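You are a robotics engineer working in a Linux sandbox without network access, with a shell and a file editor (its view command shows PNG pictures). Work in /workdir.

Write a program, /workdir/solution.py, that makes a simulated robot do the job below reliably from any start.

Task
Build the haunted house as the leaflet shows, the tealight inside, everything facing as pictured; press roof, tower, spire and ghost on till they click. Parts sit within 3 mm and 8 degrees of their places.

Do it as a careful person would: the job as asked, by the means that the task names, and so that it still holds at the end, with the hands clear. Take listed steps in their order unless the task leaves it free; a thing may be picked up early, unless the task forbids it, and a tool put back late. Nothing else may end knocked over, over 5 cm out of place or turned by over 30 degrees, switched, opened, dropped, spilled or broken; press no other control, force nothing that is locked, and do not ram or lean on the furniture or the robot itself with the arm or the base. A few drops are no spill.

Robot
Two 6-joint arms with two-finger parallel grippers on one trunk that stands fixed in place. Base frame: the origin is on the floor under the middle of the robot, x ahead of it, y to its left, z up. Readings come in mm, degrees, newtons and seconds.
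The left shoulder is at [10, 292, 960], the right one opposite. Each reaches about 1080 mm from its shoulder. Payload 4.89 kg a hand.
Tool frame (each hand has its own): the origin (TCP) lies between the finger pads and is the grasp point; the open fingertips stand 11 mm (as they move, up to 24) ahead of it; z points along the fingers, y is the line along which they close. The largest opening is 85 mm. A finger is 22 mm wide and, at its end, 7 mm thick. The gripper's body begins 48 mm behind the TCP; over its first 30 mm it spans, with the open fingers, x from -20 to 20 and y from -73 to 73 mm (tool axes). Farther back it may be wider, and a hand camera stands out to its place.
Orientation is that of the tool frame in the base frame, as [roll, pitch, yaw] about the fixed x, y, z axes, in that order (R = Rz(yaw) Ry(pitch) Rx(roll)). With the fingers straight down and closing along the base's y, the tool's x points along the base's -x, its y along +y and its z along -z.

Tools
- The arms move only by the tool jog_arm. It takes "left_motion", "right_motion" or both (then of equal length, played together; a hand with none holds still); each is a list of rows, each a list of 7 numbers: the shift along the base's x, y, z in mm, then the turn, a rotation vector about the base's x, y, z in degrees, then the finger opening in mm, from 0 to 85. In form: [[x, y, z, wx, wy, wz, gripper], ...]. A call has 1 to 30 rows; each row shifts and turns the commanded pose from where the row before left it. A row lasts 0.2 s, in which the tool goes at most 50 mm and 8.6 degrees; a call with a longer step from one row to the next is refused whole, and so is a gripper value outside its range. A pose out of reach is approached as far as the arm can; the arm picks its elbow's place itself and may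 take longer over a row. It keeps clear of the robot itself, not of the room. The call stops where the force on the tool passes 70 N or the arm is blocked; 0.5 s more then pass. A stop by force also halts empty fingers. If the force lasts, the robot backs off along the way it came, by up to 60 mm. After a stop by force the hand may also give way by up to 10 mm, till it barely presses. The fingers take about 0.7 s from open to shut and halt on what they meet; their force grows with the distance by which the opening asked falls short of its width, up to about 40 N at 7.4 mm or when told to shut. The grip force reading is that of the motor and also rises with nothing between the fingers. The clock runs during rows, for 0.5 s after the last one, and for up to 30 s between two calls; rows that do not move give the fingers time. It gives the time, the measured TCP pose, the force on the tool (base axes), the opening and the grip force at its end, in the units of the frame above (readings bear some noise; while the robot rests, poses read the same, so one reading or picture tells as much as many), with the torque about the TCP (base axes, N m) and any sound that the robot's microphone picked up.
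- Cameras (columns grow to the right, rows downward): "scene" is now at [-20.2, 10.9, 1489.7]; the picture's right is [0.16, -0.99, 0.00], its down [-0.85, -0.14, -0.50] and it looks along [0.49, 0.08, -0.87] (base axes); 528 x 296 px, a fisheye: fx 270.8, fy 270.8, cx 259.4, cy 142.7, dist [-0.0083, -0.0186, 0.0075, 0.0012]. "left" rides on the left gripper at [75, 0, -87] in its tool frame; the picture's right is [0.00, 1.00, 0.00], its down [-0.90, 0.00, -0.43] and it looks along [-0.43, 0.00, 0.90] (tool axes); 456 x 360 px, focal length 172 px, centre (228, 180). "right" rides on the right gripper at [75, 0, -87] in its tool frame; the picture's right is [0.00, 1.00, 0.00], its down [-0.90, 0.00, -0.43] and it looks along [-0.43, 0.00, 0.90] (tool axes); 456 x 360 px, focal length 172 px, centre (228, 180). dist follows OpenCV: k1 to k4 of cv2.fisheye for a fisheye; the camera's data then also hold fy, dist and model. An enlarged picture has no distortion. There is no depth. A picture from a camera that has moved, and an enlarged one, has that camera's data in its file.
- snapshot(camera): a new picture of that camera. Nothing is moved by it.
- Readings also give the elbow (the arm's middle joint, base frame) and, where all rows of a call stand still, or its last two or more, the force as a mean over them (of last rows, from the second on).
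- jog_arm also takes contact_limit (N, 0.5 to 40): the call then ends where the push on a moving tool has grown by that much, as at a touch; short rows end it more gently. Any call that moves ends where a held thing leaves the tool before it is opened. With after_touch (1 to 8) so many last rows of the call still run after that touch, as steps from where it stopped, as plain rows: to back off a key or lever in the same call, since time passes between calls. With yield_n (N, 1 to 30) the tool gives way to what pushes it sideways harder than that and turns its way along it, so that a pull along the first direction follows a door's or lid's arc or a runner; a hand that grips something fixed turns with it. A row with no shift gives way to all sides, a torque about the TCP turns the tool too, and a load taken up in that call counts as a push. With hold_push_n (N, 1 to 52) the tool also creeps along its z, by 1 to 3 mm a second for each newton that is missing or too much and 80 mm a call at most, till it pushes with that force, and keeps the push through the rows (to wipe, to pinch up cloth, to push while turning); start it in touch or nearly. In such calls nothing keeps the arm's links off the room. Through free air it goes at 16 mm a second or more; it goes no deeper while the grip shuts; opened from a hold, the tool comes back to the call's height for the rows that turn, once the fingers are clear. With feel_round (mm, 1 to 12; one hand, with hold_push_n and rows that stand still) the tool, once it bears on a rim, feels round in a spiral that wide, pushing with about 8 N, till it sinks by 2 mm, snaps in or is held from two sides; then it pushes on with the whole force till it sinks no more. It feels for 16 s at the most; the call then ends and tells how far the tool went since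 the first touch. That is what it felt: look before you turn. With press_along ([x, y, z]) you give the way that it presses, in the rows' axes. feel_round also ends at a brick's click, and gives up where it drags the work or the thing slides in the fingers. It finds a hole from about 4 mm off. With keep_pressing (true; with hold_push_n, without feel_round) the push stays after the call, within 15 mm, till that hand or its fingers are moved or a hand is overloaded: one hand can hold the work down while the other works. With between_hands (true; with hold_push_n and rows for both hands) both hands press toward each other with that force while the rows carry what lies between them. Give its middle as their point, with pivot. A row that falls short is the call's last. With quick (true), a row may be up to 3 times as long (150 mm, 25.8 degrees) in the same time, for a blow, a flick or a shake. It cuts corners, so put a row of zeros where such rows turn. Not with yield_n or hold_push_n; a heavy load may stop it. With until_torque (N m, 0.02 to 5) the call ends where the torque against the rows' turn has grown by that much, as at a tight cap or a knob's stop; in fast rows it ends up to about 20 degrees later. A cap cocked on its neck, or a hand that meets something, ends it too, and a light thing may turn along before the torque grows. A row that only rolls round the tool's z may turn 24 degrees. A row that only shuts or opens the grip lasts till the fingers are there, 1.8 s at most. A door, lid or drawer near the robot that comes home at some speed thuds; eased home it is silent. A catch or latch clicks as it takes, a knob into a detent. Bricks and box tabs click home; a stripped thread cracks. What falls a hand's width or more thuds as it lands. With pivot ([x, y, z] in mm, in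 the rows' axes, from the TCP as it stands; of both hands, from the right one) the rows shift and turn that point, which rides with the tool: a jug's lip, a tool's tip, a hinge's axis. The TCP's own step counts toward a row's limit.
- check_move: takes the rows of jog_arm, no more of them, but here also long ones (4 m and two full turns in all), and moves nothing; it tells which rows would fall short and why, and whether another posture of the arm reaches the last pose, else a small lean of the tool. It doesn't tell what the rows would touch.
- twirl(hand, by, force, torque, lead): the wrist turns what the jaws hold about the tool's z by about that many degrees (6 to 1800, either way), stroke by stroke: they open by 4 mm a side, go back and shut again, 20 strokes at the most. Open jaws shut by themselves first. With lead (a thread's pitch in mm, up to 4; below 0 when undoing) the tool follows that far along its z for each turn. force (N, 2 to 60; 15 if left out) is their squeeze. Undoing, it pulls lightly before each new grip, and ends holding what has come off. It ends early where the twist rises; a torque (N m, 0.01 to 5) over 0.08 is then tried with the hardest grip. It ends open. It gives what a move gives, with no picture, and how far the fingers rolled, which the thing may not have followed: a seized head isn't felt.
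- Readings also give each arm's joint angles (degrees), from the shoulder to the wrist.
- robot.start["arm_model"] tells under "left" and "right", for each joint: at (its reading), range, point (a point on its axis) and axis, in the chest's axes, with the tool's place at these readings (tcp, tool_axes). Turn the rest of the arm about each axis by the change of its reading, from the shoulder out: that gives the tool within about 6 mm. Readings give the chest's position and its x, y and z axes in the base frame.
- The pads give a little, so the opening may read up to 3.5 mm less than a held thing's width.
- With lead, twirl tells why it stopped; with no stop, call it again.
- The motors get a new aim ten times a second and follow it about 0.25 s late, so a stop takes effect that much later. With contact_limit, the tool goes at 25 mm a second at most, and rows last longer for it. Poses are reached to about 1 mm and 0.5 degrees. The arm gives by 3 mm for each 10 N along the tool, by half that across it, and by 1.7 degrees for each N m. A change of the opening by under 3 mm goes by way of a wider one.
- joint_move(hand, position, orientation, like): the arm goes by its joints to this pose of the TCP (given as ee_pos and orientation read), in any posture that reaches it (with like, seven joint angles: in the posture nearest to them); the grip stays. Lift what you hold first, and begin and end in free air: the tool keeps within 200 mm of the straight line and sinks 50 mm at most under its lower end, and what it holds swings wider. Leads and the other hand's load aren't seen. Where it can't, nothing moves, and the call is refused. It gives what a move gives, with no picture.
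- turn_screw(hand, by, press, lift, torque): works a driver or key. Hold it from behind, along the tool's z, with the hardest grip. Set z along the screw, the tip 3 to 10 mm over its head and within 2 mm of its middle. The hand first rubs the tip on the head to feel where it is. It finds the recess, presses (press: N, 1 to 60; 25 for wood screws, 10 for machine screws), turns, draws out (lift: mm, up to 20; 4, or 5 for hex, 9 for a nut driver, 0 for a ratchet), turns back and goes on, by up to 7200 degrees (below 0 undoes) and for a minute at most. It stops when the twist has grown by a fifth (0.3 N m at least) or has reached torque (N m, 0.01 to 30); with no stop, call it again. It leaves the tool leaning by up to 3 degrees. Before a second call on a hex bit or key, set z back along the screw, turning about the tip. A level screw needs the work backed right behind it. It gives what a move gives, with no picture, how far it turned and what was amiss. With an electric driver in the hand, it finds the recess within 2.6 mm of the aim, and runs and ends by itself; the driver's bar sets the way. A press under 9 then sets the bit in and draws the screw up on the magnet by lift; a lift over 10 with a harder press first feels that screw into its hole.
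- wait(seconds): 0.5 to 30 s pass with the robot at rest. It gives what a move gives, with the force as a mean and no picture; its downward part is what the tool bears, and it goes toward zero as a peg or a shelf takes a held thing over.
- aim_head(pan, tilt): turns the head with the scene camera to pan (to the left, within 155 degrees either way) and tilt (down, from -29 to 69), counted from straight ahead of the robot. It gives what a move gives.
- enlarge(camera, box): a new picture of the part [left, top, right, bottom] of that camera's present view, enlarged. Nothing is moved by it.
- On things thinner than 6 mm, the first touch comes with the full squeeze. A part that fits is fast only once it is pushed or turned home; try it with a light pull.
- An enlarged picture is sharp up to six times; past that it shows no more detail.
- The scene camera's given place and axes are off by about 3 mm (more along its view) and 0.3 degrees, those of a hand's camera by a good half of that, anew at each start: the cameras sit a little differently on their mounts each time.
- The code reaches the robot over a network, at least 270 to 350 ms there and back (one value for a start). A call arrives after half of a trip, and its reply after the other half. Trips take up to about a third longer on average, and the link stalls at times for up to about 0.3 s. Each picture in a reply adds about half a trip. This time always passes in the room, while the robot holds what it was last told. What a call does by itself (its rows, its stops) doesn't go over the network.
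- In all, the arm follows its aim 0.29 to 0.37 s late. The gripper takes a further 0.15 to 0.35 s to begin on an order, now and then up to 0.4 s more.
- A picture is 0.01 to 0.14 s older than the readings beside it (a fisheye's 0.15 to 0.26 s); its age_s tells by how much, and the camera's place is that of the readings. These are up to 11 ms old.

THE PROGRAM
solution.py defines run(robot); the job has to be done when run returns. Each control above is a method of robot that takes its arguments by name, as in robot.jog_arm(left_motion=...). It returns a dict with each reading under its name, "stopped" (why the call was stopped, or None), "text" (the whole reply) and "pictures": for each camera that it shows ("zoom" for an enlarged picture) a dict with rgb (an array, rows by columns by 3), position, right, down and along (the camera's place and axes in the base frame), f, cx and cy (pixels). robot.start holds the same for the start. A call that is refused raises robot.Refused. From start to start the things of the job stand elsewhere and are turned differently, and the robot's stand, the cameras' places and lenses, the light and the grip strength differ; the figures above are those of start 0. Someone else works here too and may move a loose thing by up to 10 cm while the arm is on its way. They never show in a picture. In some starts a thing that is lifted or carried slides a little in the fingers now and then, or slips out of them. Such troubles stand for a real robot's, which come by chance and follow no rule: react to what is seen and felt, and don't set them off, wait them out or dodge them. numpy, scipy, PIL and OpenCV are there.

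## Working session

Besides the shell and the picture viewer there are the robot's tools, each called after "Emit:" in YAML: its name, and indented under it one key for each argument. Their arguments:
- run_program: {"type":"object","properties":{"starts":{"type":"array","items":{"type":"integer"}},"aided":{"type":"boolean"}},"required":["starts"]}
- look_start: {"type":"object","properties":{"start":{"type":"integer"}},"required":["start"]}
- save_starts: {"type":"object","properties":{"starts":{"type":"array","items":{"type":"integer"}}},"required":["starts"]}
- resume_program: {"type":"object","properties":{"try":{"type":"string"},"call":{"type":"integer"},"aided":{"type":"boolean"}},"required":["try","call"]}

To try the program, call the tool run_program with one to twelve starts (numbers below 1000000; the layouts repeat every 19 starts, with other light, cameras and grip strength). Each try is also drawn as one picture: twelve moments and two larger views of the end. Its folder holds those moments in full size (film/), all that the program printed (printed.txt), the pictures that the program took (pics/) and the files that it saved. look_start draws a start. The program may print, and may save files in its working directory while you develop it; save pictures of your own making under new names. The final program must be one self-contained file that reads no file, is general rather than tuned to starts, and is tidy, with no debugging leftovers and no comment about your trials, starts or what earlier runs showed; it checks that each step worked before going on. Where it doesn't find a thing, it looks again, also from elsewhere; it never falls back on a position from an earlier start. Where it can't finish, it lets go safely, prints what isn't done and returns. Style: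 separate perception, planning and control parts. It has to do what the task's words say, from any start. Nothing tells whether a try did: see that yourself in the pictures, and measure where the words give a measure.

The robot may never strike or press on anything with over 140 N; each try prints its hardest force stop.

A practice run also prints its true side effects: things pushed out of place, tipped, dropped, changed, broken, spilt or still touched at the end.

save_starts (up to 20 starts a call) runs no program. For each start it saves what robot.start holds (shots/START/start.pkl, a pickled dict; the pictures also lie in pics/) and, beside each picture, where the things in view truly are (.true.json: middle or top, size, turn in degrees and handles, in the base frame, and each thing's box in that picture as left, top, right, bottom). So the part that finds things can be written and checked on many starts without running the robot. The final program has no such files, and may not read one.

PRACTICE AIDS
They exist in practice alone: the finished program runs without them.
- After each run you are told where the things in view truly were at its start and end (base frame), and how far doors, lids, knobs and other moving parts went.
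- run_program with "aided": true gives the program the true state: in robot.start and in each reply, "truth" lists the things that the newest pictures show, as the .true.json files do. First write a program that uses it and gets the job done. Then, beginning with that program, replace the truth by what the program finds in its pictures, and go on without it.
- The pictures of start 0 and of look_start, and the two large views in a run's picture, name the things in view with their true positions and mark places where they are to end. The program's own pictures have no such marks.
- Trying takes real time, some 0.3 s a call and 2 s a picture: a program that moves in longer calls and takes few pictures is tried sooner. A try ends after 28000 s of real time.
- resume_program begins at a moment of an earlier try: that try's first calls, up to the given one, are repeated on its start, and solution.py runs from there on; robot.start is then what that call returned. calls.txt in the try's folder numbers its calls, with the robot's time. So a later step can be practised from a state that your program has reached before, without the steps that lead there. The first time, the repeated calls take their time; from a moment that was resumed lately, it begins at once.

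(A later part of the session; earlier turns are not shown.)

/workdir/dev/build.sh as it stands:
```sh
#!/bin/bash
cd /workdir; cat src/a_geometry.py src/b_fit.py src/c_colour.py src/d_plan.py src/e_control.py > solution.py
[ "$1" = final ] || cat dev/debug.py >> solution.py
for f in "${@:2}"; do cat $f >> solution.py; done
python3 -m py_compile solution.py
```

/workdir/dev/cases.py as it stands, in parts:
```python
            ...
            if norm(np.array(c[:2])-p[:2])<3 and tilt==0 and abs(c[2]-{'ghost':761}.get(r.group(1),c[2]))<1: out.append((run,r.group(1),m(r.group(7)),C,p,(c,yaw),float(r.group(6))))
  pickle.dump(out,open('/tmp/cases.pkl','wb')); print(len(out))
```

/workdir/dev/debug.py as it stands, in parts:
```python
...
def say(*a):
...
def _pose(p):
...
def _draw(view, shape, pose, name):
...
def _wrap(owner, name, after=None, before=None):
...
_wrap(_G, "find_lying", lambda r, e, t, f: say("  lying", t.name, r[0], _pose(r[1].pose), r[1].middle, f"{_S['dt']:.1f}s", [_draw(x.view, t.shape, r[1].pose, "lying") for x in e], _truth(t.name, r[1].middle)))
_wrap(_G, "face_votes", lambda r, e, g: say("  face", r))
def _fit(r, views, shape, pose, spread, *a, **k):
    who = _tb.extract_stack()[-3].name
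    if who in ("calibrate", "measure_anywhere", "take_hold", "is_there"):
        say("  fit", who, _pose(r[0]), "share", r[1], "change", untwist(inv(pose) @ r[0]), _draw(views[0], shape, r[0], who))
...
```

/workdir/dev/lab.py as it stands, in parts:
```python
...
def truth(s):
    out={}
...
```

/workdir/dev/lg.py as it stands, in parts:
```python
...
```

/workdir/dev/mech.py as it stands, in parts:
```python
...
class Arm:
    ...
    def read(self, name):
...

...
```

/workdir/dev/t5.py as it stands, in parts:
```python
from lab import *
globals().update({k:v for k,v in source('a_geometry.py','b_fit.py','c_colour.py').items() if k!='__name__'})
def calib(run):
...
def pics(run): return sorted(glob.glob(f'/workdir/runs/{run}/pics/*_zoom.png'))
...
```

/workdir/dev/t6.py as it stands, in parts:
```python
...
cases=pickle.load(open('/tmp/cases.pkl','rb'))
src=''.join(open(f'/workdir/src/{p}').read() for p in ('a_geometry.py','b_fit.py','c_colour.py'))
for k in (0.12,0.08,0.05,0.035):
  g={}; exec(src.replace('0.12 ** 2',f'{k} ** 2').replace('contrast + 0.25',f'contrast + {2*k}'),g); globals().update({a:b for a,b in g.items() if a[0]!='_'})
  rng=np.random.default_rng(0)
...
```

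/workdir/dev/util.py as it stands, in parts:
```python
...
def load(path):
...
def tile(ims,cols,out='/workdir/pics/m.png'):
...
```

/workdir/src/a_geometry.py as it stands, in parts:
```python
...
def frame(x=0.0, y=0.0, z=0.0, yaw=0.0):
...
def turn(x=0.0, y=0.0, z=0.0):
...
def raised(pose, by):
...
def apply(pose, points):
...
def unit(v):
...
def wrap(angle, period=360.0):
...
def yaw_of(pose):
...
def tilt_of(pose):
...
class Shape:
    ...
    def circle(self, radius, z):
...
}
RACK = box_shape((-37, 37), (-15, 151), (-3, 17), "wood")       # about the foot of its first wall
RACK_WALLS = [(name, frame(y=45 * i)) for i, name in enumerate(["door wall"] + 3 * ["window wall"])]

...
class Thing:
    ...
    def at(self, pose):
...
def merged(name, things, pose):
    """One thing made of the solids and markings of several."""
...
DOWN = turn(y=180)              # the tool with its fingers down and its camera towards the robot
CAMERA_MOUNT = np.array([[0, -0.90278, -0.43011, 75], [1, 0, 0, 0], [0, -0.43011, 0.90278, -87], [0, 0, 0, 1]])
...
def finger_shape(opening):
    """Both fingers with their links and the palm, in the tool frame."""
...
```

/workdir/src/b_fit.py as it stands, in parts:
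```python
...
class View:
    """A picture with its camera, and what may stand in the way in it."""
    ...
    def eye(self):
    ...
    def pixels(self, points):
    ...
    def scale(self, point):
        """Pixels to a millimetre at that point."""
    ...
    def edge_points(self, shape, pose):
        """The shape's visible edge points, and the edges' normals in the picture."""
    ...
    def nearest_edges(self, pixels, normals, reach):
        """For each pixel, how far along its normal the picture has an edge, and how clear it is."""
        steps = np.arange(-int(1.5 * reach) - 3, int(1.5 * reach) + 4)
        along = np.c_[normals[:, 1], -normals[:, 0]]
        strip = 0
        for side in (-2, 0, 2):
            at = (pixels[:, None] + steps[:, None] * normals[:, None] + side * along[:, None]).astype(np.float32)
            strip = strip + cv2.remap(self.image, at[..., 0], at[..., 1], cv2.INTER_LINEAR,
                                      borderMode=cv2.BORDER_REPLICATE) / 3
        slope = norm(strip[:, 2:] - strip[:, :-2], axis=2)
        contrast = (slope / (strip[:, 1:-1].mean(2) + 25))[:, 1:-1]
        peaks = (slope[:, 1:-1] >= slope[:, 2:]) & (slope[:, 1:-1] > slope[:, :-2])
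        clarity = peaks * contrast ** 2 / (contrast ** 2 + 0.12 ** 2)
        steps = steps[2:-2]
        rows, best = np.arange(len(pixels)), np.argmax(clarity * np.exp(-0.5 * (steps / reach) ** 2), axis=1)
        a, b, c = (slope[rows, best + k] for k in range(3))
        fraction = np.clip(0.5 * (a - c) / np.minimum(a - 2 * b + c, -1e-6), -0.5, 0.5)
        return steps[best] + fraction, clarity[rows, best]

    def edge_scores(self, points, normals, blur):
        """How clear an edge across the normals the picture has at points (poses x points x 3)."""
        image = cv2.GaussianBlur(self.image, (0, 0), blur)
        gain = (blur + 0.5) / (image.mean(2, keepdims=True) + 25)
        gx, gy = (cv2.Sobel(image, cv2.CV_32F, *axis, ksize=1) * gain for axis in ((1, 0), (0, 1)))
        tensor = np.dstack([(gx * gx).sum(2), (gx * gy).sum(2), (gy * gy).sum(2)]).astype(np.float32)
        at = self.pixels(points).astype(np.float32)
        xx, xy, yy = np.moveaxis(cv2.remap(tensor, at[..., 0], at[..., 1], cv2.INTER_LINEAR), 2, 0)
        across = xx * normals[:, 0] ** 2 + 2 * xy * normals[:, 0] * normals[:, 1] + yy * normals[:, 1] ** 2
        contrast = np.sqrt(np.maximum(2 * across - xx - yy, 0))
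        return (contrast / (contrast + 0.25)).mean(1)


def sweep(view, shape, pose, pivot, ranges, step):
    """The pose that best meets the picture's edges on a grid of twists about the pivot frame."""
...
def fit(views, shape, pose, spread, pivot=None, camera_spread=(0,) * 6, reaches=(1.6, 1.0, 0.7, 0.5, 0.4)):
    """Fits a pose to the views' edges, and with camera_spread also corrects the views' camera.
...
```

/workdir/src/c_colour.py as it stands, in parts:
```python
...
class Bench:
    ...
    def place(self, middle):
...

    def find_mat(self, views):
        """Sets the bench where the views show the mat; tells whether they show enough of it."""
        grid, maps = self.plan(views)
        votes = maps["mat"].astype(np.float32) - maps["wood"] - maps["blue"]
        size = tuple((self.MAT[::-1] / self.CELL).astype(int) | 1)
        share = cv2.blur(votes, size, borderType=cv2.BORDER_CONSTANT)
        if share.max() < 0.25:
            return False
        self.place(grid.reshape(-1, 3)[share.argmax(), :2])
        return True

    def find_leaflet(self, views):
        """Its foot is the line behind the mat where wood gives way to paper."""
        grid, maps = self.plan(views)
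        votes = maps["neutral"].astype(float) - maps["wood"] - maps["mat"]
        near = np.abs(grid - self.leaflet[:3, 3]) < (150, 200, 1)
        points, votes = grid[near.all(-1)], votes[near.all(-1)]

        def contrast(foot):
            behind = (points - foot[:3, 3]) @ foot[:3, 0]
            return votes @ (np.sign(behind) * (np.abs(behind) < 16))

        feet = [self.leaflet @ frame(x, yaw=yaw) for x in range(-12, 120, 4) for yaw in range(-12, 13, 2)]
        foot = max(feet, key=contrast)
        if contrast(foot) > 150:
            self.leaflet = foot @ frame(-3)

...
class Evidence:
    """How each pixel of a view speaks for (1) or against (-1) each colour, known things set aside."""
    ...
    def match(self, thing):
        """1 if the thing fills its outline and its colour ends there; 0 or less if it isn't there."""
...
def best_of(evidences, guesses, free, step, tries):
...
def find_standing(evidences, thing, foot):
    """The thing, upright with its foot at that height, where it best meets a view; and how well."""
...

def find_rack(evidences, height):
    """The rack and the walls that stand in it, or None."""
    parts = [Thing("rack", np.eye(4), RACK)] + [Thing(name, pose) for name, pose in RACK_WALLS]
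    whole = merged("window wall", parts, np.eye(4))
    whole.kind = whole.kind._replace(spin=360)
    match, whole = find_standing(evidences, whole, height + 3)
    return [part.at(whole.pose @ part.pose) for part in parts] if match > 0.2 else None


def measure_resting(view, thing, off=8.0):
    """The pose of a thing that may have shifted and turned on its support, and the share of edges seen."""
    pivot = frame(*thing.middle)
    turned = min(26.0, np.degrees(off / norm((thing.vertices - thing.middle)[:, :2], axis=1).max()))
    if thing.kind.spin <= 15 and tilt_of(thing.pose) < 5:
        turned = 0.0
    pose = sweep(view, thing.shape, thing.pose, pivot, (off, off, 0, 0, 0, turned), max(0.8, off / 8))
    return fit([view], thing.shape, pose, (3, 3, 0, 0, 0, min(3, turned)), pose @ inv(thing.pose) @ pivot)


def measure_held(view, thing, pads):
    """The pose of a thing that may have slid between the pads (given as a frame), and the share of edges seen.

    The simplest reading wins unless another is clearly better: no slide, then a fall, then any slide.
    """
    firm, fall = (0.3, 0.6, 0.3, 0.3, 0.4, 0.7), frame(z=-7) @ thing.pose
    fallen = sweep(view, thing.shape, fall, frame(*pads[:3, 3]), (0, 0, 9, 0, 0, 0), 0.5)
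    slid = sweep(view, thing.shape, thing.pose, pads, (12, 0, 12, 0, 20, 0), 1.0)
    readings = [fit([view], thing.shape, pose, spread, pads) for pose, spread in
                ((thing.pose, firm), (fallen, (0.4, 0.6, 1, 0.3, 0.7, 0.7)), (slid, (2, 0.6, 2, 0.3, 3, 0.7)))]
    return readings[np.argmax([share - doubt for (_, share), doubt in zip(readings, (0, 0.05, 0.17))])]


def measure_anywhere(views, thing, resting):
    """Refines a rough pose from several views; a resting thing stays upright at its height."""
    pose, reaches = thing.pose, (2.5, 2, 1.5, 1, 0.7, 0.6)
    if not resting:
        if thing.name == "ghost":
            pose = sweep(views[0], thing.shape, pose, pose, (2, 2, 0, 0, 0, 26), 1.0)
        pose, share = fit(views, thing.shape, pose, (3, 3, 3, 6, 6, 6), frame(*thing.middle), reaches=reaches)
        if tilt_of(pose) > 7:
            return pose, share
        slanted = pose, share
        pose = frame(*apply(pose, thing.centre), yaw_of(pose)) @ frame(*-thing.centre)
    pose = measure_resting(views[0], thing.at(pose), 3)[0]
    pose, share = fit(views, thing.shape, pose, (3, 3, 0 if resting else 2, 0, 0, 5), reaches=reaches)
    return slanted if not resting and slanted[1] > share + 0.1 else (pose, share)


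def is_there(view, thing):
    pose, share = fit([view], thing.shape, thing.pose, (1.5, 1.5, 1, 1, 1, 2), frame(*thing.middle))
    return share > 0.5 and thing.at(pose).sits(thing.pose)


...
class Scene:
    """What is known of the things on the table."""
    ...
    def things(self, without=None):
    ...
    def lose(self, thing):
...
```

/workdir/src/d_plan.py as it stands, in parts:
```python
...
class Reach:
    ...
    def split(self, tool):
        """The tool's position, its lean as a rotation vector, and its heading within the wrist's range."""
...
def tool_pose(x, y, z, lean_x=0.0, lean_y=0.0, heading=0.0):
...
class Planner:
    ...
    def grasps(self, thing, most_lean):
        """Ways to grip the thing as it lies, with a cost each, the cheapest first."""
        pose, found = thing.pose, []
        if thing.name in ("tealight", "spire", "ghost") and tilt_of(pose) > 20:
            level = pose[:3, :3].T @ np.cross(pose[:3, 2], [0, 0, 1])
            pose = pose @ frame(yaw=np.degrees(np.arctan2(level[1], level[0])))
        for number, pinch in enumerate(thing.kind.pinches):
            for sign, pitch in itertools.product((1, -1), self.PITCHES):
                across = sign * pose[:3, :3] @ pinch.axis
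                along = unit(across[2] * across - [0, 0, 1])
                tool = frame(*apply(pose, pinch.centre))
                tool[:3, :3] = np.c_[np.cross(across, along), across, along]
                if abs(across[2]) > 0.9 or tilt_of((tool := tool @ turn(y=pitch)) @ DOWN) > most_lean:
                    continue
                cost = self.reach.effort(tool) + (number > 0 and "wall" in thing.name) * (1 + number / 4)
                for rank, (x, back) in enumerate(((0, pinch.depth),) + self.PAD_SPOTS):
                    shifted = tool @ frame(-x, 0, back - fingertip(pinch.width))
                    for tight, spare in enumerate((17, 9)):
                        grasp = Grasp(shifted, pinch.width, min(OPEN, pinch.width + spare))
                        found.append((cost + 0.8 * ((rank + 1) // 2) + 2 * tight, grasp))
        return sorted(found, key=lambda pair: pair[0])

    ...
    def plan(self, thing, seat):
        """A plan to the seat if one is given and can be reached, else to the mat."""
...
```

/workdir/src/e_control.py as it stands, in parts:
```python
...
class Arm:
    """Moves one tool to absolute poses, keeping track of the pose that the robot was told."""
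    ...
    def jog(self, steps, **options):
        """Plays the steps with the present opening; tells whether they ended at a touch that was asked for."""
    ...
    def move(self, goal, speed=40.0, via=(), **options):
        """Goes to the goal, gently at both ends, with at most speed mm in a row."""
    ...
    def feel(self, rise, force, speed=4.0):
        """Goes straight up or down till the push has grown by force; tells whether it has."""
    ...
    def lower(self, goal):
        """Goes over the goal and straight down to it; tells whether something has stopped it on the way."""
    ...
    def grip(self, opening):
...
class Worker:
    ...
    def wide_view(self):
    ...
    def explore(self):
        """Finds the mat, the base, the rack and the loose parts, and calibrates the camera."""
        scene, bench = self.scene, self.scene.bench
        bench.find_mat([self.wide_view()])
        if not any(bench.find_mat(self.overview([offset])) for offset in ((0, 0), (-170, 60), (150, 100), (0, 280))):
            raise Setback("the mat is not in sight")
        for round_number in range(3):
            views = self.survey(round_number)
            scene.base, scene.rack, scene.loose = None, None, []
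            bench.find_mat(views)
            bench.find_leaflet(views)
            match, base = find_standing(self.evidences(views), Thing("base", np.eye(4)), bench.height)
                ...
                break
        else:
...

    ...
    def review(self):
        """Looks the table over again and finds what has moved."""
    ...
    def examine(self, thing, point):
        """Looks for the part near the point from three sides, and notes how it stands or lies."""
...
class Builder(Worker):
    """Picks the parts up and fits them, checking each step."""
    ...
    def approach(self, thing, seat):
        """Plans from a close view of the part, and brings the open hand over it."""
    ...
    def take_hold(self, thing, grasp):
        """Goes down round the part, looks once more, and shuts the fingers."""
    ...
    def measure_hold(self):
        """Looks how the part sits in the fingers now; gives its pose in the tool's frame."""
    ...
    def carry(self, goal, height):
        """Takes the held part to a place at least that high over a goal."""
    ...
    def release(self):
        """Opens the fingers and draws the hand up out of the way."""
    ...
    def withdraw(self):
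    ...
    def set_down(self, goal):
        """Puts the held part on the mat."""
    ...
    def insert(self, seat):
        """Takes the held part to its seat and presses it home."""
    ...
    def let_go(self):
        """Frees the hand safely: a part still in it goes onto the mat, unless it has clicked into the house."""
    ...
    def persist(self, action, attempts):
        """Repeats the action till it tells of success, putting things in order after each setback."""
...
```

```bash
cd /workdir/dev && cat > t11.py <<'EOF'
from t5 import *
cases=[c for c in pickle.load(open('/tmp/cases.pkl','rb')) if c[1]=='ghost']
src=''.join(open(f'/workdir/src/{p}').read() for p in ('a_geometry.py','b_fit.py','c_colour.py'))
k=0.06
g={}; exec(src.replace('0.12 ** 2',f'{k} ** 2').replace('contrast + 0.25',f'contrast + {2*k}'),g); globals().update({a:b for a,b in g.items() if a[0]!='_'})
rng=np.random.default_rng(0); ims=[]
for run,name,f,C,p,(c,yaw),share in cases:
    v=View(load(f),C)
    true=frame(c[0],c[1],p[2],yaw); th=Thing(name,true@frame(*rng.uniform(-2,2,2),0,rng.uniform(-20,20)))
    pose,s=measure_resting(v,th,8); e=wrap(yaw_of(pose)-yaw,360/7)
    if abs(e)>5:
        pt,st=fit([v],th.shape,frame(*pose[:3,3],yaw),(1,1,0,0,0,0))
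        p2,s2=fit([v],th.shape,pt,(1,1,0,0,0,6))
        print(run,f[-12:],round(e,1),round(s,2),'true',round(st,2),'from true',round(wrap(yaw_of(p2)-yaw),1),round(s2,2),'slant',np.degrees(np.arccos(unit(v.eye-th.middle)[2])).round(),'scale',v.scale(th.middle).round(1))
        im=v.rgb.copy(); u0=v.pixels(th.middle); r=int(32*v.scale(th.middle))
        M=np.array([[110/r,0,110-u0[0]*110/r],[0,110/r,110-u0[1]*110/r]]); im=cv2.warpAffine(im,M,(220,220))
        for P,col in ((pose,(255,0,0)),(pt,(0,0,255))):
            for u in v.pixels(v.edge_points(th.shape,P)[0])@M[:,:2].T+M[:,2]: cv2.circle(im,tuple(int(round(x)) for x in u*8),4,col,-1,cv2.LINE_AA,3)
        ims.append(im[::-1,::-1])
tile(ims[:18],6)
EOF
python3 t11.py
```

```text
016_start1 556_zoom.png -17.4 0.41 true 0.76 from true -0.6 0.74 slant 35.0 scale 5.6
016_start2 321_zoom.png 12.0 0.62 true 0.81 from true 0.7 0.81 slant 34.0 scale 5.1
016_start3 348_zoom.png -19.7 0.52 true 0.92 from true 0.1 0.93 slant 34.0 scale 5.1
016_start6 345_zoom.png -17.5 0.73 true 0.88 from true -0.1 0.88 slant 21.0 scale 2.6
017_start2 374_zoom.png -8.4 0.71 true 0.95 from true -0.6 0.95 slant 26.0 scale 5.1
017_start2 382_zoom.png 5.8 0.85 true 0.86 from true 0.6 0.86 slant 66.0 scale 5.1
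017_start2 405_zoom.png 10.9 0.65 true 0.79 from true 0.5 0.8 slant 34.0 scale 5.1
017_start2 408_zoom.png 5.1 0.8 true 0.84 from true 0.1 0.84 slant 27.0 scale 4.6
017_start4 327_zoom.png -18.6 0.6 true 0.84 from true 1.9 0.85 slant 24.0 scale 4.7
017_start6 343_zoom.png -20.1 0.54 true 0.82 from true -0.7 0.86 slant 21.0 scale 2.7
```

View /workdir/pics/m.png

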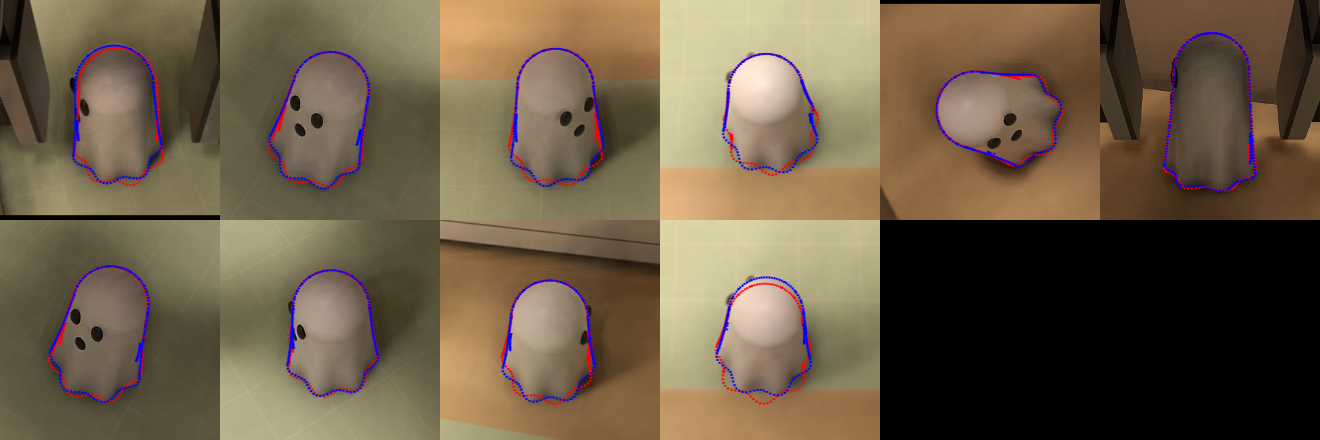

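```bash
cd /workdir && cat > dev/ed.py <<'EOF'
def sub(path, old, new, count=1):
    s = open(path).read()
    assert s.count(old) >= 1, (path, old)
    assert count != 1 or s.count(old) == 1, (path, old, s.count(old))
    open(path, 'w').write(s.replace(old, new))
def between(path, first, last, new):
    s = open(path).read()
    a = s.index(first); b = s.index(last, a) if last else len(s)
    open(path, 'w').write(s[:a] + new + s[b:])
A, B, C, D, E = (f'/workdir/src/{n}.py' for n in ('a_geometry', 'b_fit', 'c_colour', 'd_plan', 'e_control'))
G = '/workdir/dev/debug.py'
EOF
cat > /tmp/edit.py <<'EOF'
import sys; sys.path.insert(0,'/workdir/dev')
from ed import *
sub(B, "0.12 ** 2", "0.07 ** 2")
sub(B, "contrast + 0.25", "contrast + 0.15")
between(C, "def measure_resting(", "def measure_held(", '''def fit_turned(views, thing, spread, pivot=None, **options):
    """Like fit, but tries the ghost in several turns: the outline of its hem changes with them."""
    turns = (0, -10, 10, -20, 20) if thing.name == "ghost" else (0,)
    fits = [fit(views, thing.shape, thing.pose @ frame(yaw=yaw), spread, pivot, **options) for yaw in turns]
    return max(fits, key=lambda found: found[1])


def measure_resting(view, thing, off=8.0):
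    """The pose of a thing that may have shifted and turned on its support, and the share of edges seen."""
    turned = min(26.0, np.degrees(off / norm((thing.vertices - thing.middle)[:, :2], axis=1).max()))
    upright_round = thing.name in ROUND and tilt_of(thing.pose) < 5
    ranges = (off, off, 0, 0, 0, 0 if upright_round else turned)
    thing = thing.at(sweep(view, thing.shape, thing.pose, frame(*thing.middle), ranges, max(0.8, off / 8)))
    spread = (3, 3, 0, 0, 0, 0 if upright_round and thing.name != "ghost" else 4)
    return fit_turned([view], thing, spread, frame(*thing.middle))


''')
sub(C, '''        if thing.name == "ghost":
            pose = sweep(views[0], thing.shape, pose, pose, (2, 2, 0, 0, 0, 26), 1.0)
        pose, share = fit(views, thing.shape, pose, (3, 3, 3, 6, 6, 6), frame(*thing.middle), reaches=reaches)
''', '''        pose, share = fit_turned(views, thing, (3, 3, 3, 6, 6, 6), frame(*thing.middle), reaches=reaches)
''')
sub(C, '''    pose, share = fit(views, thing.shape, pose, (3, 3, 0 if resting else 2, 0, 0, 5), reaches=reaches)
''', '''    pose, share = fit_turned(views, thing.at(pose), (3, 3, 0 if resting else 2, 0, 0, 5), reaches=reaches)
''')
sub(A, "RACK = box_shape", 'ROUND = ("tealight", "spire", "ghost")\nRACK = box_shape')
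sub(D, 'if thing.name in ("tealight", "spire", "ghost") and', 'if thing.name in ROUND and')
between(C, "def find_rack(", "def fit_turned(", '''def find_rack(evidences, height):
    """The rack and the walls that stand in it, or None. All views have to agree on its ends."""
    parts = [Thing("rack", np.eye(4), RACK)] + [Thing(name, pose) for name, pose in RACK_WALLS]
    whole = merged("window wall", parts, np.eye(4))
    whole.kind = whole.kind._replace(spin=360)
    whole = find_standing(evidences, whole, height + 3)[1]
    guesses = [whole.at(whole.pose @ frame(0, RACK_PITCH * (shift + 3 * flip), 0, 180 * flip))
               for shift in range(-2, 3) for flip in (0, 1)]
    whole = best_of(evidences, guesses, (0, 1, 5), 4, 3)
    walls = [part.at(whole.pose @ part.pose) for part in parts[1:]]
    if min(max(evidence.match(wall) for evidence in evidences) for wall in walls) < 0:
        return None
    return [parts[0].at(whole.pose)] + walls


''')
sub(A, '''RACK_WALLS = [(name, frame(y=45 * i)) for''', '''RACK_PITCH = 45
RACK_WALLS = [(name, frame(y=RACK_PITCH * i)) for''')
between(C, "    def find_mat(", "    def find_leaflet(", '''    def find_mat(self, views):
        """Sets the bench where the views show the mat with wood around it; tells whether they show enough."""
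        grid, maps = self.plan(views)
        votes = maps["mat"].astype(np.float32) - maps["wood"] - maps["blue"]
        inside, with_rim = (cv2.boxFilter(votes, -1, tuple((size[::-1] / self.CELL).astype(int) | 1), normalize=False,
                                          borderType=cv2.BORDER_CONSTANT) for size in (self.MAT, self.MAT + 50))
        best = (2 * inside - with_rim).argmax()
        if inside.flat[best] * self.CELL ** 2 < 0.25 * self.MAT.prod():
            return False
        self.place(grid.reshape(-1, 3)[best, :2])
        return True

''')
sub(E, "        bench.find_mat([self.wide_view()])\n", "")
sub(E, '''        scene, bench = self.scene, self.scene.bench
        if not any''', '''        scene, bench = self.scene, self.scene.bench
        if not any''')
EOF
python3 /tmp/edit.py && cd dev && sed -i 's/for k in (0.12,0.08,0.05,0.035)/for k in (0.07,)/' t6.py && python3 t6.py && cat > t12.py <<'EOF'
from t5 import *
import time
for run in sys.argv[1:]:
    s=int(run.split('start')[1]); w=[t for t in truth(s) if t['name']=='door wall'][0]['centre']; true=np.array([w[0]+33,w[1]-164])
    V=[View(load(f)) for f in pics(run)[:7]]; V=[v for v in V if 300<v.focal<400 and v.eye[2]>1150][:5]
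    for v in V: v.occluders=[Thing('fingers',v.given@inv(CAMERA_MOUNT),finger_shape(85))]
    sc=Scene(); b=sc.bench; ok=b.find_mat(V[:1]); e1=b.middle-true; b.find_mat(V[1:]); b.find_leaflet(V[1:])
    ev=lambda:[Evidence(v,b,sc.things()) for v in V[1:]]
    m,sc.base=find_standing(ev(),Thing('base',np.eye(4)),740); E=ev(); t=time.process_time(); r=find_rack(E,740)
    print(run,len(V),ok,e1,b.middle-true,round(m,2),r and ((r[0].pose[:2,3]-w[:2]).round(1),round(yaw_of(r[0].pose),1),[round(max(e.match(x) for e in E),2) for x in r[1:]]),round(time.process_time()-t,1))
EOF
python3 t12.py 015_start0 016_start{1,2,3,5,6} 017_start{2,4,5,6,8}
```

```text
0.07 tealight 26 share [0.66 0.74 0.85] err [0.59 0.87 1.36] yaw [0. 0. 0. 0.] absent [0.18 0.26 0.31]
0.07 door wall 25 share [0.73 0.8  0.86] err [0.73 1.18 2.59] yaw [0.1 0.3 0.3 0.3] absent [0.23 0.29 0.31]
0.07 roof 28 share [0.75 0.83 0.92] err [0.45 1.1  1.55] yaw [0.3 0.4 0.5 0.6] absent [0.42 0.71 0.82]
0.07 tower 25 share [0.84 0.9  0.96] err [0.87 1.09 1.31] yaw [0.3 0.5 0.5 0.5] absent [0.32 0.43 0.45]
0.07 spire 22 share [0.78 0.82 0.85] err [0.64 1.16 1.22] yaw [0. 0. 0. 0.] absent [0.13 0.23 0.25]
0.07 ghost 127 share [0.48 0.79 0.9 ] err [0.95 1.58 4.53] yaw [ 0.7  2.2  7.1 16.6] absent [0.17 0.29 0.37]
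015_start0 5 True [-2.  0.] [-2.  0.] 0.83 (array([-2.2,  0.7]), np.float64(-89.1), [np.float64(0.2), np.float64(0.38), np.float64(0.44), np.float64(0.22)]) 8.6
016_start1 5 True [-5.  4.] [-5.  4.] 0.87 (array([-1.9,  2.4]), np.float64(-89.4), [np.float64(0.26), np.float64(0.42), np.float64(0.44), np.float64(0.15)]) 8.7
016_start2 5 True [0. 2.] [0. 2.] 0.86 (array([1.7, 1.9]), np.float64(-90.0), [np.float64(0.23), np.float64(0.36), np.float64(0.6), np.float64(0.21)]) 6.6
016_start3 5 True [-4.  0.] [-4.  0.] 0.85 (array([-2.2,  1. ]), np.float64(-90.1), [np.float64(0.15), np.float64(0.44), np.float64(0.57), np.float64(0.37)]) 8.1
016_start5 5 True [ 1. -4.] [ 1. -4.] 0.86 (array([-0.3, -0.1]), np.float64(-89.9), [np.float64(0.11), np.float64(0.41), np.float64(0.54), np.float64(0.14)]) 9.1
016_start6 5 True [-8. -4.] [0. 0.] 0.89 (array([ 2. , -1.1]), np.float64(-89.9), [np.float64(0.25), np.float64(0.42), np.float64(0.52), np.float64(0.16)]) 10.9
017_start2 5 True [0. 2.] [0. 2.] 0.86 (array([2.3, 1.9]), np.float64(-90.0), [np.float64(0.23), np.float64(0.35), np.float64(0.6), np.float64(0.14)]) 7.5
017_start4 5 True [-1.  0.] [-1.  0.] 0.88 (array([ 0.1, -2.9]), np.float64(-88.3), [np.float64(0.13), np.float64(0.34), np.float64(0.49), np.float64(0.08)]) 5.0
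017_start5 5 True [-3. -4.] [1. 0.] 0.85 (array([ 0.1, -2.1]), np.float64(-89.0), [np.float64(0.35), np.float64(0.46), np.float64(0.54), np.float64(0.16)]) 6.9
017_start6 5 True [ 0. -4.] [0. 0.] 0.89 (array([ 1.7, -1.6]), np.float64(-89.6), [np.float64(0.27), np.float64(0.37), np.float64(0.48), np.float64(0.14)]) 7.2
017_start8 5 True [0. 0.] [0. 0.] 0.7 (array([-0.6, -1.5]), np.float64(-90.5), [np.float64(0.09), np.float64(0.32), np.float64(0.45), np.float64(0.37)]) 7.1
```

```bash
cd /workdir && cat > /tmp/edit.py <<'EOF'
import sys; sys.path.insert(0,'/workdir/dev')
from ed import *
between(C, "    walls = [part.at(whole.pose @ part.pose) for part in parts[1:]]", "def fit_turned(", '''    seen = max(evidence.match(whole) for evidence in evidences) > 0.2
    return [part.at(whole.pose @ part.pose) for part in parts] if seen else None


''')
EOF
python3 /tmp/edit.py; cd dev; sed -i 's/if abs(e)>5:/if abs(e)>4 or norm(pose[:2,3]-c[:2])>2.2:/' t11.py; python3 t11.py
```

```text
015_start0 299_zoom.png 4.3 0.52 true 0.87 from true 0.0 0.91 slant 34.0 scale 5.2
016_start1 534_zoom.png 8.0 0.75 true 0.66 from true -2.1 0.68 slant 34.0 scale 5.1
016_start1 552_zoom.png 0.3 0.74 true 0.75 from true -1.0 0.74 slant 34.0 scale 5.1
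016_start1 556_zoom.png -6.2 0.74 true 0.75 from true -0.6 0.75 slant 35.0 scale 5.6
016_start6 305_zoom.png 9.5 0.47 true 0.9 from true 0.1 0.91 slant 33.0 scale 5.2
016_start6 309_zoom.png 4.4 0.68 true 0.7 from true 2.8 0.7 slant 36.0 scale 5.1
017_start4 331_zoom.png -6.4 0.57 true 0.62 from true -0.1 0.84 slant 32.0 scale 5.7
017_start6 343_zoom.png 5.2 0.78 true 0.8 from true -0.7 0.8 slant 21.0 scale 2.7
```

View /workdir/pics/m.png

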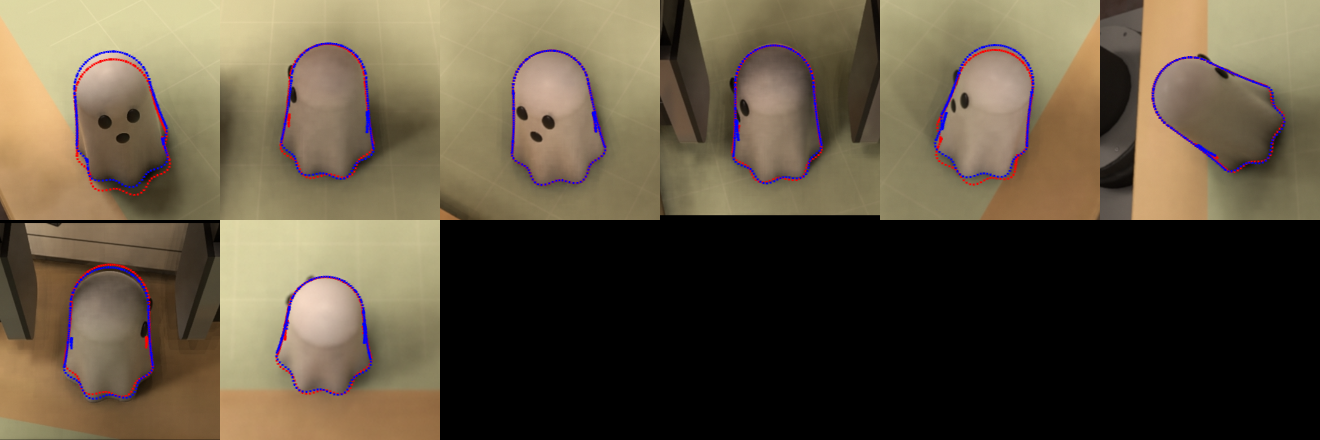

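```bash
cd /workdir && cat > /tmp/edit.py <<'EOF'
import sys; sys.path.insert(0,'/workdir/dev')
from ed import *
between(C, "def fit_turned(", "def measure_held(", '''def best_turn(thing, measure):
    """What measure gives for the thing. The ghost is tried in several turns: its hem's outline changes with them."""
    turns = np.array([0, -10, 10, -20, 20] if thing.name == "ghost" else [0])
    found = [measure(thing.pose @ frame(yaw=yaw)) for yaw in turns]
    return found[np.argmax([share for _, share in found] - 0.003 * np.abs(turns))]


def measure_resting(view, thing, off=8.0):
    """The pose of a thing that may have shifted and turned on its support, and the share of edges seen."""
    upright_round = thing.name in ROUND and tilt_of(thing.pose) < 5
    turned = min(26.0, np.degrees(off / norm((thing.vertices - thing.middle)[:, :2], axis=1).max()))
    ranges = (off, off, 0, 0, 0, 0 if upright_round else turned)
    spread = (3, 3, 0, 0, 0, 0 if upright_round and thing.name != "ghost" else 3)

    def measure(pose):
        pose = sweep(view, thing.shape, pose, frame(*thing.middle), ranges, max(0.8, off / 8))
        return fit([view], thing.shape, pose, spread, frame(*apply(pose, thing.centre)))

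    return best_turn(thing, measure)


''')
between(C, "def measure_anywhere(", "def is_there(", '''def measure_anywhere(views, thing, resting):
    """Refines a rough pose from several views; a resting thing stays upright at its height."""
    def refine(start, spread):
        return best_turn(start, lambda pose: fit(views, thing.shape, pose, spread, frame(*start.middle),
                                                 reaches=(2.5, 2, 1.5, 1, 0.7, 0.6)))

    slanted = thing.pose, 0.0
    if not resting:
        slanted = refine(thing, (3, 3, 3, 6, 6, 6))
        if tilt_of(slanted[0]) > 7:
            return slanted
        thing = thing.at(frame(*apply(slanted[0], thing.centre), yaw_of(slanted[0])) @ frame(*-thing.centre))
    upright = refine(thing.at(measure_resting(views[0], thing, 3)[0]), (3, 3, 0 if resting else 2, 0, 0, 5))
    return slanted if slanted[1] > upright[1] + 0.1 else upright


''')
sub(G, '("calibrate", "measure_anywhere", "take_hold", "is_there")', '("calibrate", "take_hold", "is_there")')
sub(G, '_wrap(_G, "face_votes"', '_wrap(_G, "measure_anywhere", lambda r, v, t, rs: say("  anywhere", rs, _pose(r[0]), "share", r[1], _draw(v[0], t.shape, r[0], "any")))\n_wrap(_G, "face_votes"')
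EOF
python3 /tmp/edit.py; cd dev; python3 t6.py | grep ghost; cd ..; cat > dev/rel.py <<'EOF'

def run(robot):
    arm = Arm(robot, "right"); arm.opening = 0
    def state(tag):
        r = robot.snapshot(camera="right")
        print(tag, arm.width, arm.reading["right_finger_force"], arm.reading["right_wrist_force"], [(t["centre"], t["yaw"], t["tilt"]) for t in r["truth"] if "wall" in t["name"] and norm(np.array(t["centre"]) - arm.pose[:3, 3]) < 70])
    state("start")
    w = arm.width
    for o in (w - 2, w + 2, w + 17):
        arm.grip(o); arm.jog(np.zeros((2, 6))); state(o)
    arm.move(raised(arm.aim, 70), 12); state("up")
EOF
dev/build.sh final dev/rel.py
```

```text
0.07 ghost 127 share [0.61 0.8  0.89] err [0.92 1.54 2.25] yaw [ 0.8  2.3  5.3 13.9] absent [0.18 0.31 0.36]
```

Emit:
resume_program:
  try: "017_start5"
  call: 238
  aided: true

```text
start 5: the program crashed; ended at 602 s after 2 calls; force stops 0; side effects: none; picture: runs/018_start5/film.png
truly, at the start (base frame, mm): house base middle [788.0, -233.0, 780.0], turned -163.0 degrees; door wall middle [638.0, -88.0, 778.0], turned -90.0 degrees; window wall middle [683.0, -88.0, 778.0], turned -90.0 degrees; window wall middle [728.0, -88.0, 778.0], turned -90.0 degrees; window wall middle [773.0, -88.0, 778.0], turned -90.0 degrees; battery tealight middle [542.0, -43.0, 757.0], turned 109.0 degrees; house roof middle [604.0, -244.0, 768.0], turned -149.0 degrees; house tower middle [610.0, -391.0, 762.0], turned 100.0 degrees; tower spire middle [729.0, -389.0, 770.0], turned -93.0 degrees; yard ghost middle [684.0, -497.0, 761.0], turned 4.0 degrees; toy candle middle [688.0, 102.0, 770.0], turned -90.0 degrees; picket fence middle [731.0, 64.0, 766.0], turned -90.0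 degrees; grinning pumpkin middle [586.0, 72.0, 755.0], turned -76.0 degrees; grave cross middle [786.0, 64.0, 779.0], turned -90.0 degrees; picket fence middle [731.0, 140.0, 766.0], turned -90.0 degrees; top hat middle [581.0, 157.0, 753.0], turned -90.0 degrees
truly, at the end (base frame, mm): house base middle [787.0, -234.0, 780.0], turned -164.0 degrees; door wall middle [638.0, -88.0, 778.0], turned -90.0 degrees; window wall middle [760.0, 32.0, 753.0], turned 46.0 degrees; window wall middle [822.0, -268.0, 785.0], turned -164.0 degrees; window wall middle [781.0, -246.0, 785.0], turned 106.0 degrees; battery tealight middle [813.0, -236.0, 767.0], turned 96.0 degrees; house roof middle [604.0, -244.0, 768.0], turned -149.0 degrees; house tower middle [610.0, -391.0, 762.0], turned 100.0 degrees; tower spire middle [729.0, -389.0, 770.0], turned -93.0 degrees; grinning pumpkin middle [586.0, 72.0, 755.0], turned -76.0 degrees; top hat middle [581.0, 157.0, 753.0], turned -90.0 degrees; toy candle middle [688.0, 102.0, 770.0], turned -90.0 degrees; picket fence middle [723.0, 70.0, 771.0], turned -97.0 degrees; picket fence middle [731.0, 140.0, 766.0], turned -90.0 degrees; raven middle [560.0, 234.0, 757.0], turned -102.0 degrees; grave cross middle [791.0, 64.0, 779.0], turned -90.0 degrees
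start 0.1 22.1 [-0.2, -0.3, -0.1] []
Traceback (most recent call last):
  File "solution.py", line 1758, in run
    arm.grip(o); arm.jog(np.zeros((2, 6))); state(o)
    ~~~~~~~~^^^
  File "solution.py", line 1288, in grip
    self.jog(np.zeros((1, 6)))
    ~~~~~~~~^^^^^^^^^^^^^^^^^^
  File "solution.py", line 1245, in jog
    self.reading = self.robot.jog_arm(**{self.side + "_motion": rows}, **options)
                   ~~~~~~~~~~~~~~~~~~^^^^^^^^^^^^^^^^^^^^^^^^^^^^^^^^^^^^^^^^^^^^
Refused: -1.9 is not a number from 0 to 85
```

```bash
cd /workdir && cat > dev/rel.py <<'EOF'

def run(robot):
    Arm(robot, "left").move(tool_pose(450, 400, 1080))
    b = Builder(robot); b.explored = b.persist(lambda: b.explore() or True, 3); arm = b.arm
    wall = [t for t in b.scene.loose if t.name == "door wall"][0]
    def true():
        r = robot.enlarge(camera="right", box=[0, 0, 456, 360])
        return [(t["centre"], t["yaw"], t["tilt"]) for t in r["truth"] if t["name"] == "door wall"][0]
    plan = b.approach(wall, None); b.take_hold(wall, plan.grasp)
    goal = raised(plan.goal @ turn(x=20), 8); b.carry(goal, 20); arm.lower(goal @ inv(b.measure_hold())); b.release(); b.scene.lose(wall); b.examine(wall, wall.middle)
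    results = []; standing = False
    for trial in range(30):
        try:
            if not standing:
                if wall not in b.scene.loose: b.review()
                plan = b.approach(wall, None); b.take_hold(wall, plan.grasp)
                if tilt_of(plan.goal) > 5 or plan.grasp.width < 10: b.set_down(plan.goal); continue
                goal = plan.goal; b.carry(goal, 20); tool = goal @ inv(b.measure_hold())
            else:
                arm.grip(0); arm.jog(np.zeros((2, 6))); b.held = wall
            arm.lower(raised(tool, 6)); arm.feel(-14, 3, 1.5)
            before = true(); w = arm.width; variant = "ABC"[trial % 3]
            for o in {"A": [], "B": [w - 1.5], "C": [w - 2.5, w + 1.5]}[variant] + [b.grasp.opening]:
                arm.grip(o); arm.jog(np.zeros((1, 6)))
            arm.jog(np.zeros((4, 6)))
            after = true(); standing = after[2] < 5; b.held = None; wall.pose = goal
            print(variant, round(tilt_of(tool @ DOWN)), before[2], np.subtract(after[0], before[0]), after[2])
            if not standing:
                b.withdraw(); b.scene.lose(wall); b.examine(wall, np.array(after[0]))
        except Setback as s:
            print("setback", s); standing = False; b.let_go(); b.review()
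EOF
dev/build.sh dev dev/rel.py
```

```text
(no output)
```

Emit:
run_program:
  starts: [0]
  aided: true

```text
start 0: the program ran to its end; ended at 2508 s after 937 calls; force stops 0; side effects: none; picture: runs/019_start0/film.png
truly, at the start (base frame, mm): house base middle [837.0, -216.0, 780.0], turned -1.0 degrees; door wall middle [689.0, -88.0, 778.0], turned -90.0 degrees; window wall middle [734.0, -88.0, 778.0], turned -90.0 degrees; window wall middle [779.0, -88.0, 778.0], turned -90.0 degrees; window wall middle [824.0, -88.0, 778.0], turned -90.0 degrees; battery tealight middle [588.0, -78.0, 757.0], turned 43.0 degrees; house roof middle [654.0, -205.0, 768.0], turned 57.0 degrees; house tower middle [677.0, -343.0, 762.0], turned -53.0 degrees; tower spire middle [611.0, -398.0, 770.0], turned 178.0 degrees; yard ghost middle [547.0, -154.0, 761.0], turned -19.0 degrees; grinning pumpkin middle [636.0, 72.0, 755.0], turned -76.0 degrees; toy candle middle [738.0, 102.0, 770.0], turned -90.0 degrees; top hat middle [631.0, 157.0, 753.0], turned -90.0 degrees; picket fence middle [781.0, 64.0, 766.0], turned -90.0 degrees; picket fence middle [781.0, 140.0, 766.0], turned -90.0 degrees; grave cross middle [836.0, 64.0, 779.0], turned -90.0 degrees
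truly, at the end (base frame, mm): house base middle [837.0, -216.0, 780.0], turned -1.0 degrees; door wall middle [832.0, -390.0, 744.0], turned 89.0 degrees; window wall middle [734.0, -88.0, 778.0], turned -90.0 degrees; window wall middle [779.0, -88.0, 778.0], turned -90.0 degrees; window wall middle [824.0, -88.0, 778.0], turned -90.0 degrees; battery tealight middle [588.0, -78.0, 757.0], turned 43.0 degrees; house roof middle [654.0, -205.0, 768.0], turned 57.0 degrees; house tower middle [677.0, -343.0, 762.0], turned -53.0 degrees; tower spire middle [611.0, -398.0, 770.0], turned 178.0 degrees; yard ghost middle [547.0, -154.0, 761.0], turned -19.0 degrees; leaflet middle [1061.0, -275.0, 873.0], turned -90.0 degrees; grave cross middle [836.0, 64.0, 779.0], turned -90.0 degrees; picket fence middle [781.0, 64.0, 766.0], turned -90.0 degrees; raven middle [610.0, 234.0, 757.0], turned -102.0 degrees; toy candle middle [738.0, 102.0, 770.0], turned -90.0 degrees; grinning pumpkin middle [636.0, 72.0, 755.0], turned -76.0 degrees
A 58 2 [-1.  1.  0.] 0
B 58 0 [ 29. -18. -31.] 90
```

```bash
cd /workdir && python3 dev/lg.py 019_start0 100 520 | grep -v "standing\|lying" | cut -c1-190 | head -60
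```

```text
 jog 104.9 {cl: 5} [689.8 -89.4 819.0 yaw 89.7 tilt 0.2] [0.2 -0.4 -0.5] 21.7 []
 rest door wall [688.0 -88.0 742.8 yaw -90.0] share 0.96 moved [0.05 0.09 0] 0.1 ov004 [([689.0 -88.0 778.0] -90.0 0)]
 aligned [-0.24 -0.45 -0.07] [-0.3 -0.1 0.15]
 fit take_hold [687.9 -88.0 742.8 yaw -90.3] share 0.93 change [0.01 -0.17 0 0 0 -0.3] ov005
 route 0.2s [[686.0 -87.0 923.0] [825.0 -367.0 923.0]]
 held door wall share 0.96 slid [0.1 -0.01 0.11 -0.08 -0.2 0.01] ov006 [825.4 -380.47 886.04] [([826.0 -380.0 886.0] 180.0 20)]
 jog 134.8 {cl: 5} [827.0 -368.4 817.2 yaw -0.1 tilt 19.8] [-0.3 -0.5 -0.7] 4.6 []
 release clicked False [([827.0 -381.0 780.0] 180.0 20)]
 rest door wall [837.4 -328.2 739.8 yaw 88.6] share 0.33 moved [0.36 1.63 0] 1.68 ov010 [([825.0 -355.0 744.0] 178.0 90)]
 anywhere True [837.7 -328.4 739.8 yaw 87.9] share 0.27 ov011
 anywhere False [823.6 -389.3 741.9 yaw -1.9 tilt 87.8] share 0.96 ov012
 examined door wall [825.4 -380.47 886.04] [823.6 -389.3 741.9 yaw -1.9 tilt 87.8]
 plan mat door wall 5.0s (tool ([ 826 -328 764 -30 1 -92]) 56 73 to ([ 766 -375 802 -49 31 58]) tilt 0)
 rest door wall [824.2 -390.1 741.9 yaw -1.5 tilt 87.8] share 0.56 moved [0.26 -0.78 0] 0.42 ov013 [([825.0 -355.0 744.0] 178.0 90)]
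 plan mat door wall 5.0s (tool ([ 825 -349 765 -30 0 88]) 56 73 to ([ 737 -381 782 -31 -49 -32]) tilt 0)
 jog 198.6 {cl: 5} [826.1 -350.1 767.4 yaw 88.4 tilt 30.2] [-0.4 0.4 0] 73.2 []
 rest door wall [823.1 -389.9 741.9 yaw -2.6 tilt 87.8] share 0.73 moved [-0.46 0.23 0] -1.05 ov014 [([825.0 -355.0 744.0] 178.0 90)]
 aligned [-0.27 0.36 -0.39] [0.11 0.29 -0.02]
 fit take_hold [823.5 -389.8 741.9 yaw -1.6 tilt 87.8] share 0.77 change [0.39 0.01 0.07 0.01 -1.01 0.04] ov015
 route 0.2s [[824.0 -348.0 811.0] [736.0 -380.0 811.0]]
 held door wall share 0.82 slid [-0.02 0.02 0.01 -0.01 0.03 0.06] ov016 [755.71 -394.98 804.53] [([755.0 -394.0 804.0] 59.0 2)]
 jog 227.4 {cl: 5} [737.2 -382.1 787.6 yaw -31.9 tilt 57.7] [0.3 -0.2 -0.3] 56.0 []
 jog 230.1 {cl: 3} [738.3 -382.1 781.5 yaw -31.8 tilt 57.7] [0.2 0.2 0.8] 56.0 TOUCH []
 jog 242.7 {cl: 5} [738.3 -382.3 786.8 yaw -31.8 tilt 57.7] [-0.7 -0.6 -0.2] 56.3 []
 jog 245.4 {cl: 3} [737.6 -381.9 781.6 yaw -31.8 tilt 57.7] [0.3 0.8 0.5] 56.3 TOUCH []
 rest door wall [781.3 -406.6 739.8 yaw 35.2] share 0.34 moved [0.54 -1.17 0] 0.81 ov020 [([783.0 -410.0 744.0] 59.0 90)]
 anywhere True [781.8 -406.1 739.8 yaw 33.7] share 0.27 ov021
 anywhere False [752.3 -392.0 743.3 yaw -120.7 tilt 89.4] share 0.83 ov022
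 examined door wall [783.0 -410.0 744.0] [752.3 -392.0 743.3 yaw -120.7 tilt 89.4]
 plan mat door wall 2.9s (tool ([ 765 -400 761 -0 0 -31]) 56 73 to ([ 799 -392 765 -1 -44 -1]) tilt 45)
 rest door wall [752.1 -392.2 743.3 yaw -120.6 tilt 89.4] share 0.85 moved [-0.24 -0.16 0] 0.09 ov023 [([783.0 -410.0 744.0] 59.0 90)]
 plan mat door wall 2.9s (tool ([ 765 -400 761 -0 0 -31]) 56 73 to ([ 799 -392 765 -1 -44 -1]) tilt 45)
 jog 309.5 {cl: 5} [763.5 -401.4 763.6 yaw -30.6 tilt 0.1] [0 0.3 -0.3] 72.9 []
 rest door wall [752.3 -392.5 743.3 yaw -120.5 tilt 89.4] share 0.74 moved [0.29 -0.24 0] 0.14 ov024 [([783.0 -410.0 744.0] 59.0 90)]
 aligned [0.11 -0.1 0.22] [-0.07 -0.08 -0.02]
 fit take_hold [752.0 -393.1 743.3 yaw -120.2 tilt 89.4] share 0.75 change [0.64 0 0.05 0 -0.28 0] ov025
 route 0.1s [[765.0 -398.0 805.0] [798.0 -391.0 805.0]]
 held door wall share 0.76 slid [-1.67 0.13 -1.51 -0.01 0.38 -0.02] ov026 [824.56 -394.42 809.99] [([824.0 -394.0 808.0] 88.0 46)]
 jog 340.4 {cl: 5} [799.8 -393.1 768.3 yaw -1.6 tilt 44.7] [0 1.1 -0.4] 56.3 []
 jog 343.0 {cl: 3} [798.9 -393.3 763.5 yaw -1.6 tilt 44.7] [0.7 0.3 0] 56.3 TOUCH []
 release clicked False [([825.0 -394.0 766.0] 88.0 45)]
 rest door wall [825.3 -393.0 739.8 yaw 107.7] share 0.38 moved [0.45 -0.07 0] -3.49 ov030 [([831.0 -394.0 744.0] 89.0 90)]
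 anywhere True [825.5 -393.5 739.8 yaw 108.2] share 0.26 ov031
 anywhere False [795.1 -392.9 743.2 yaw -91.6 tilt 89.5] share 0.83 ov032
 examined door wall [825.0 -392.0 766.38] [795.1 -392.9 743.2 yaw -91.6 tilt 89.5]
 plan mat door wall 3.7s (tool ([ 835 -394 761 -0 0 -2]) 56 73 to ([ 816 -392 782 -1 -44 -2]) tilt 45)
 rest door wall [795.7 -392.8 743.2 yaw -91.7 tilt 89.5] share 0.8 moved [0.55 0.04 0] -0.08 ov033 [([831.0 -394.0 744.0] 89.0 90)]
 plan mat door wall 3.1s (tool ([ 836 -394 761 -0 0 -2]) 56 73 to ([ 816 -392 782 -1 -44 -2]) tilt 45)
 jog 406.4 {cl: 5} [835.8 -391.9 763.7 yaw -1.6 tilt 0.1] [-1.5 -1.3 -0.5] 73.3 []
 rest door wall [795.8 -392.9 743.2 yaw -91.9 tilt 89.5] share 0.85 moved [0.09 -0.21 0] -0.16 ov034 [([831.0 -394.0 744.0] 89.0 90)]
 aligned [0.69 -0.17 -0.56] [-0.23 -0.09 -0.12]
 fit take_hold [795.7 -392.7 743.2 yaw -91.9 tilt 89.5] share 0.78 change [-0.25 0 -0.12 0 0 0] ov035
 route 0.1s [[836.0 -396.0 787.0] [815.0 -392.0 802.0]]
 held door wall share 0.82 slid [-1.81 -0.33 0.27 -0.02 2.79 0.05] ov036 [825.62 -391.37 788.19] [([824.0 -391.0 788.0] 89.0 46)]
 jog 429.2 {cl: 5} [815.2 -389.6 786.8 yaw -1.1 tilt 46.9] [-0.3 -0.4 0.1] 55.7 []
 jog 431.8 {cl: 3} [814.7 -390.1 781.6 yaw -1.1 tilt 46.9] [-0.6 -0.1 0.6] 55.7 TOUCH []
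 release clicked False [([824.0 -390.0 767.0] 89.0 43)]
 rest door wall [823.5 -388.2 739.8 yaw 106.6] share 0.37 moved [-1.13 1.22 0] -5.15 ov040 [([831.0 -391.0 744.0] 89.0 90)]
 anywhere True [823.6 -388.8 739.8 yaw 107.3] share 0.21 ov041
 anywhere False [795.1 -389.9 742.4 yaw -91.2 tilt 88.9] share 0.82 ov042
```

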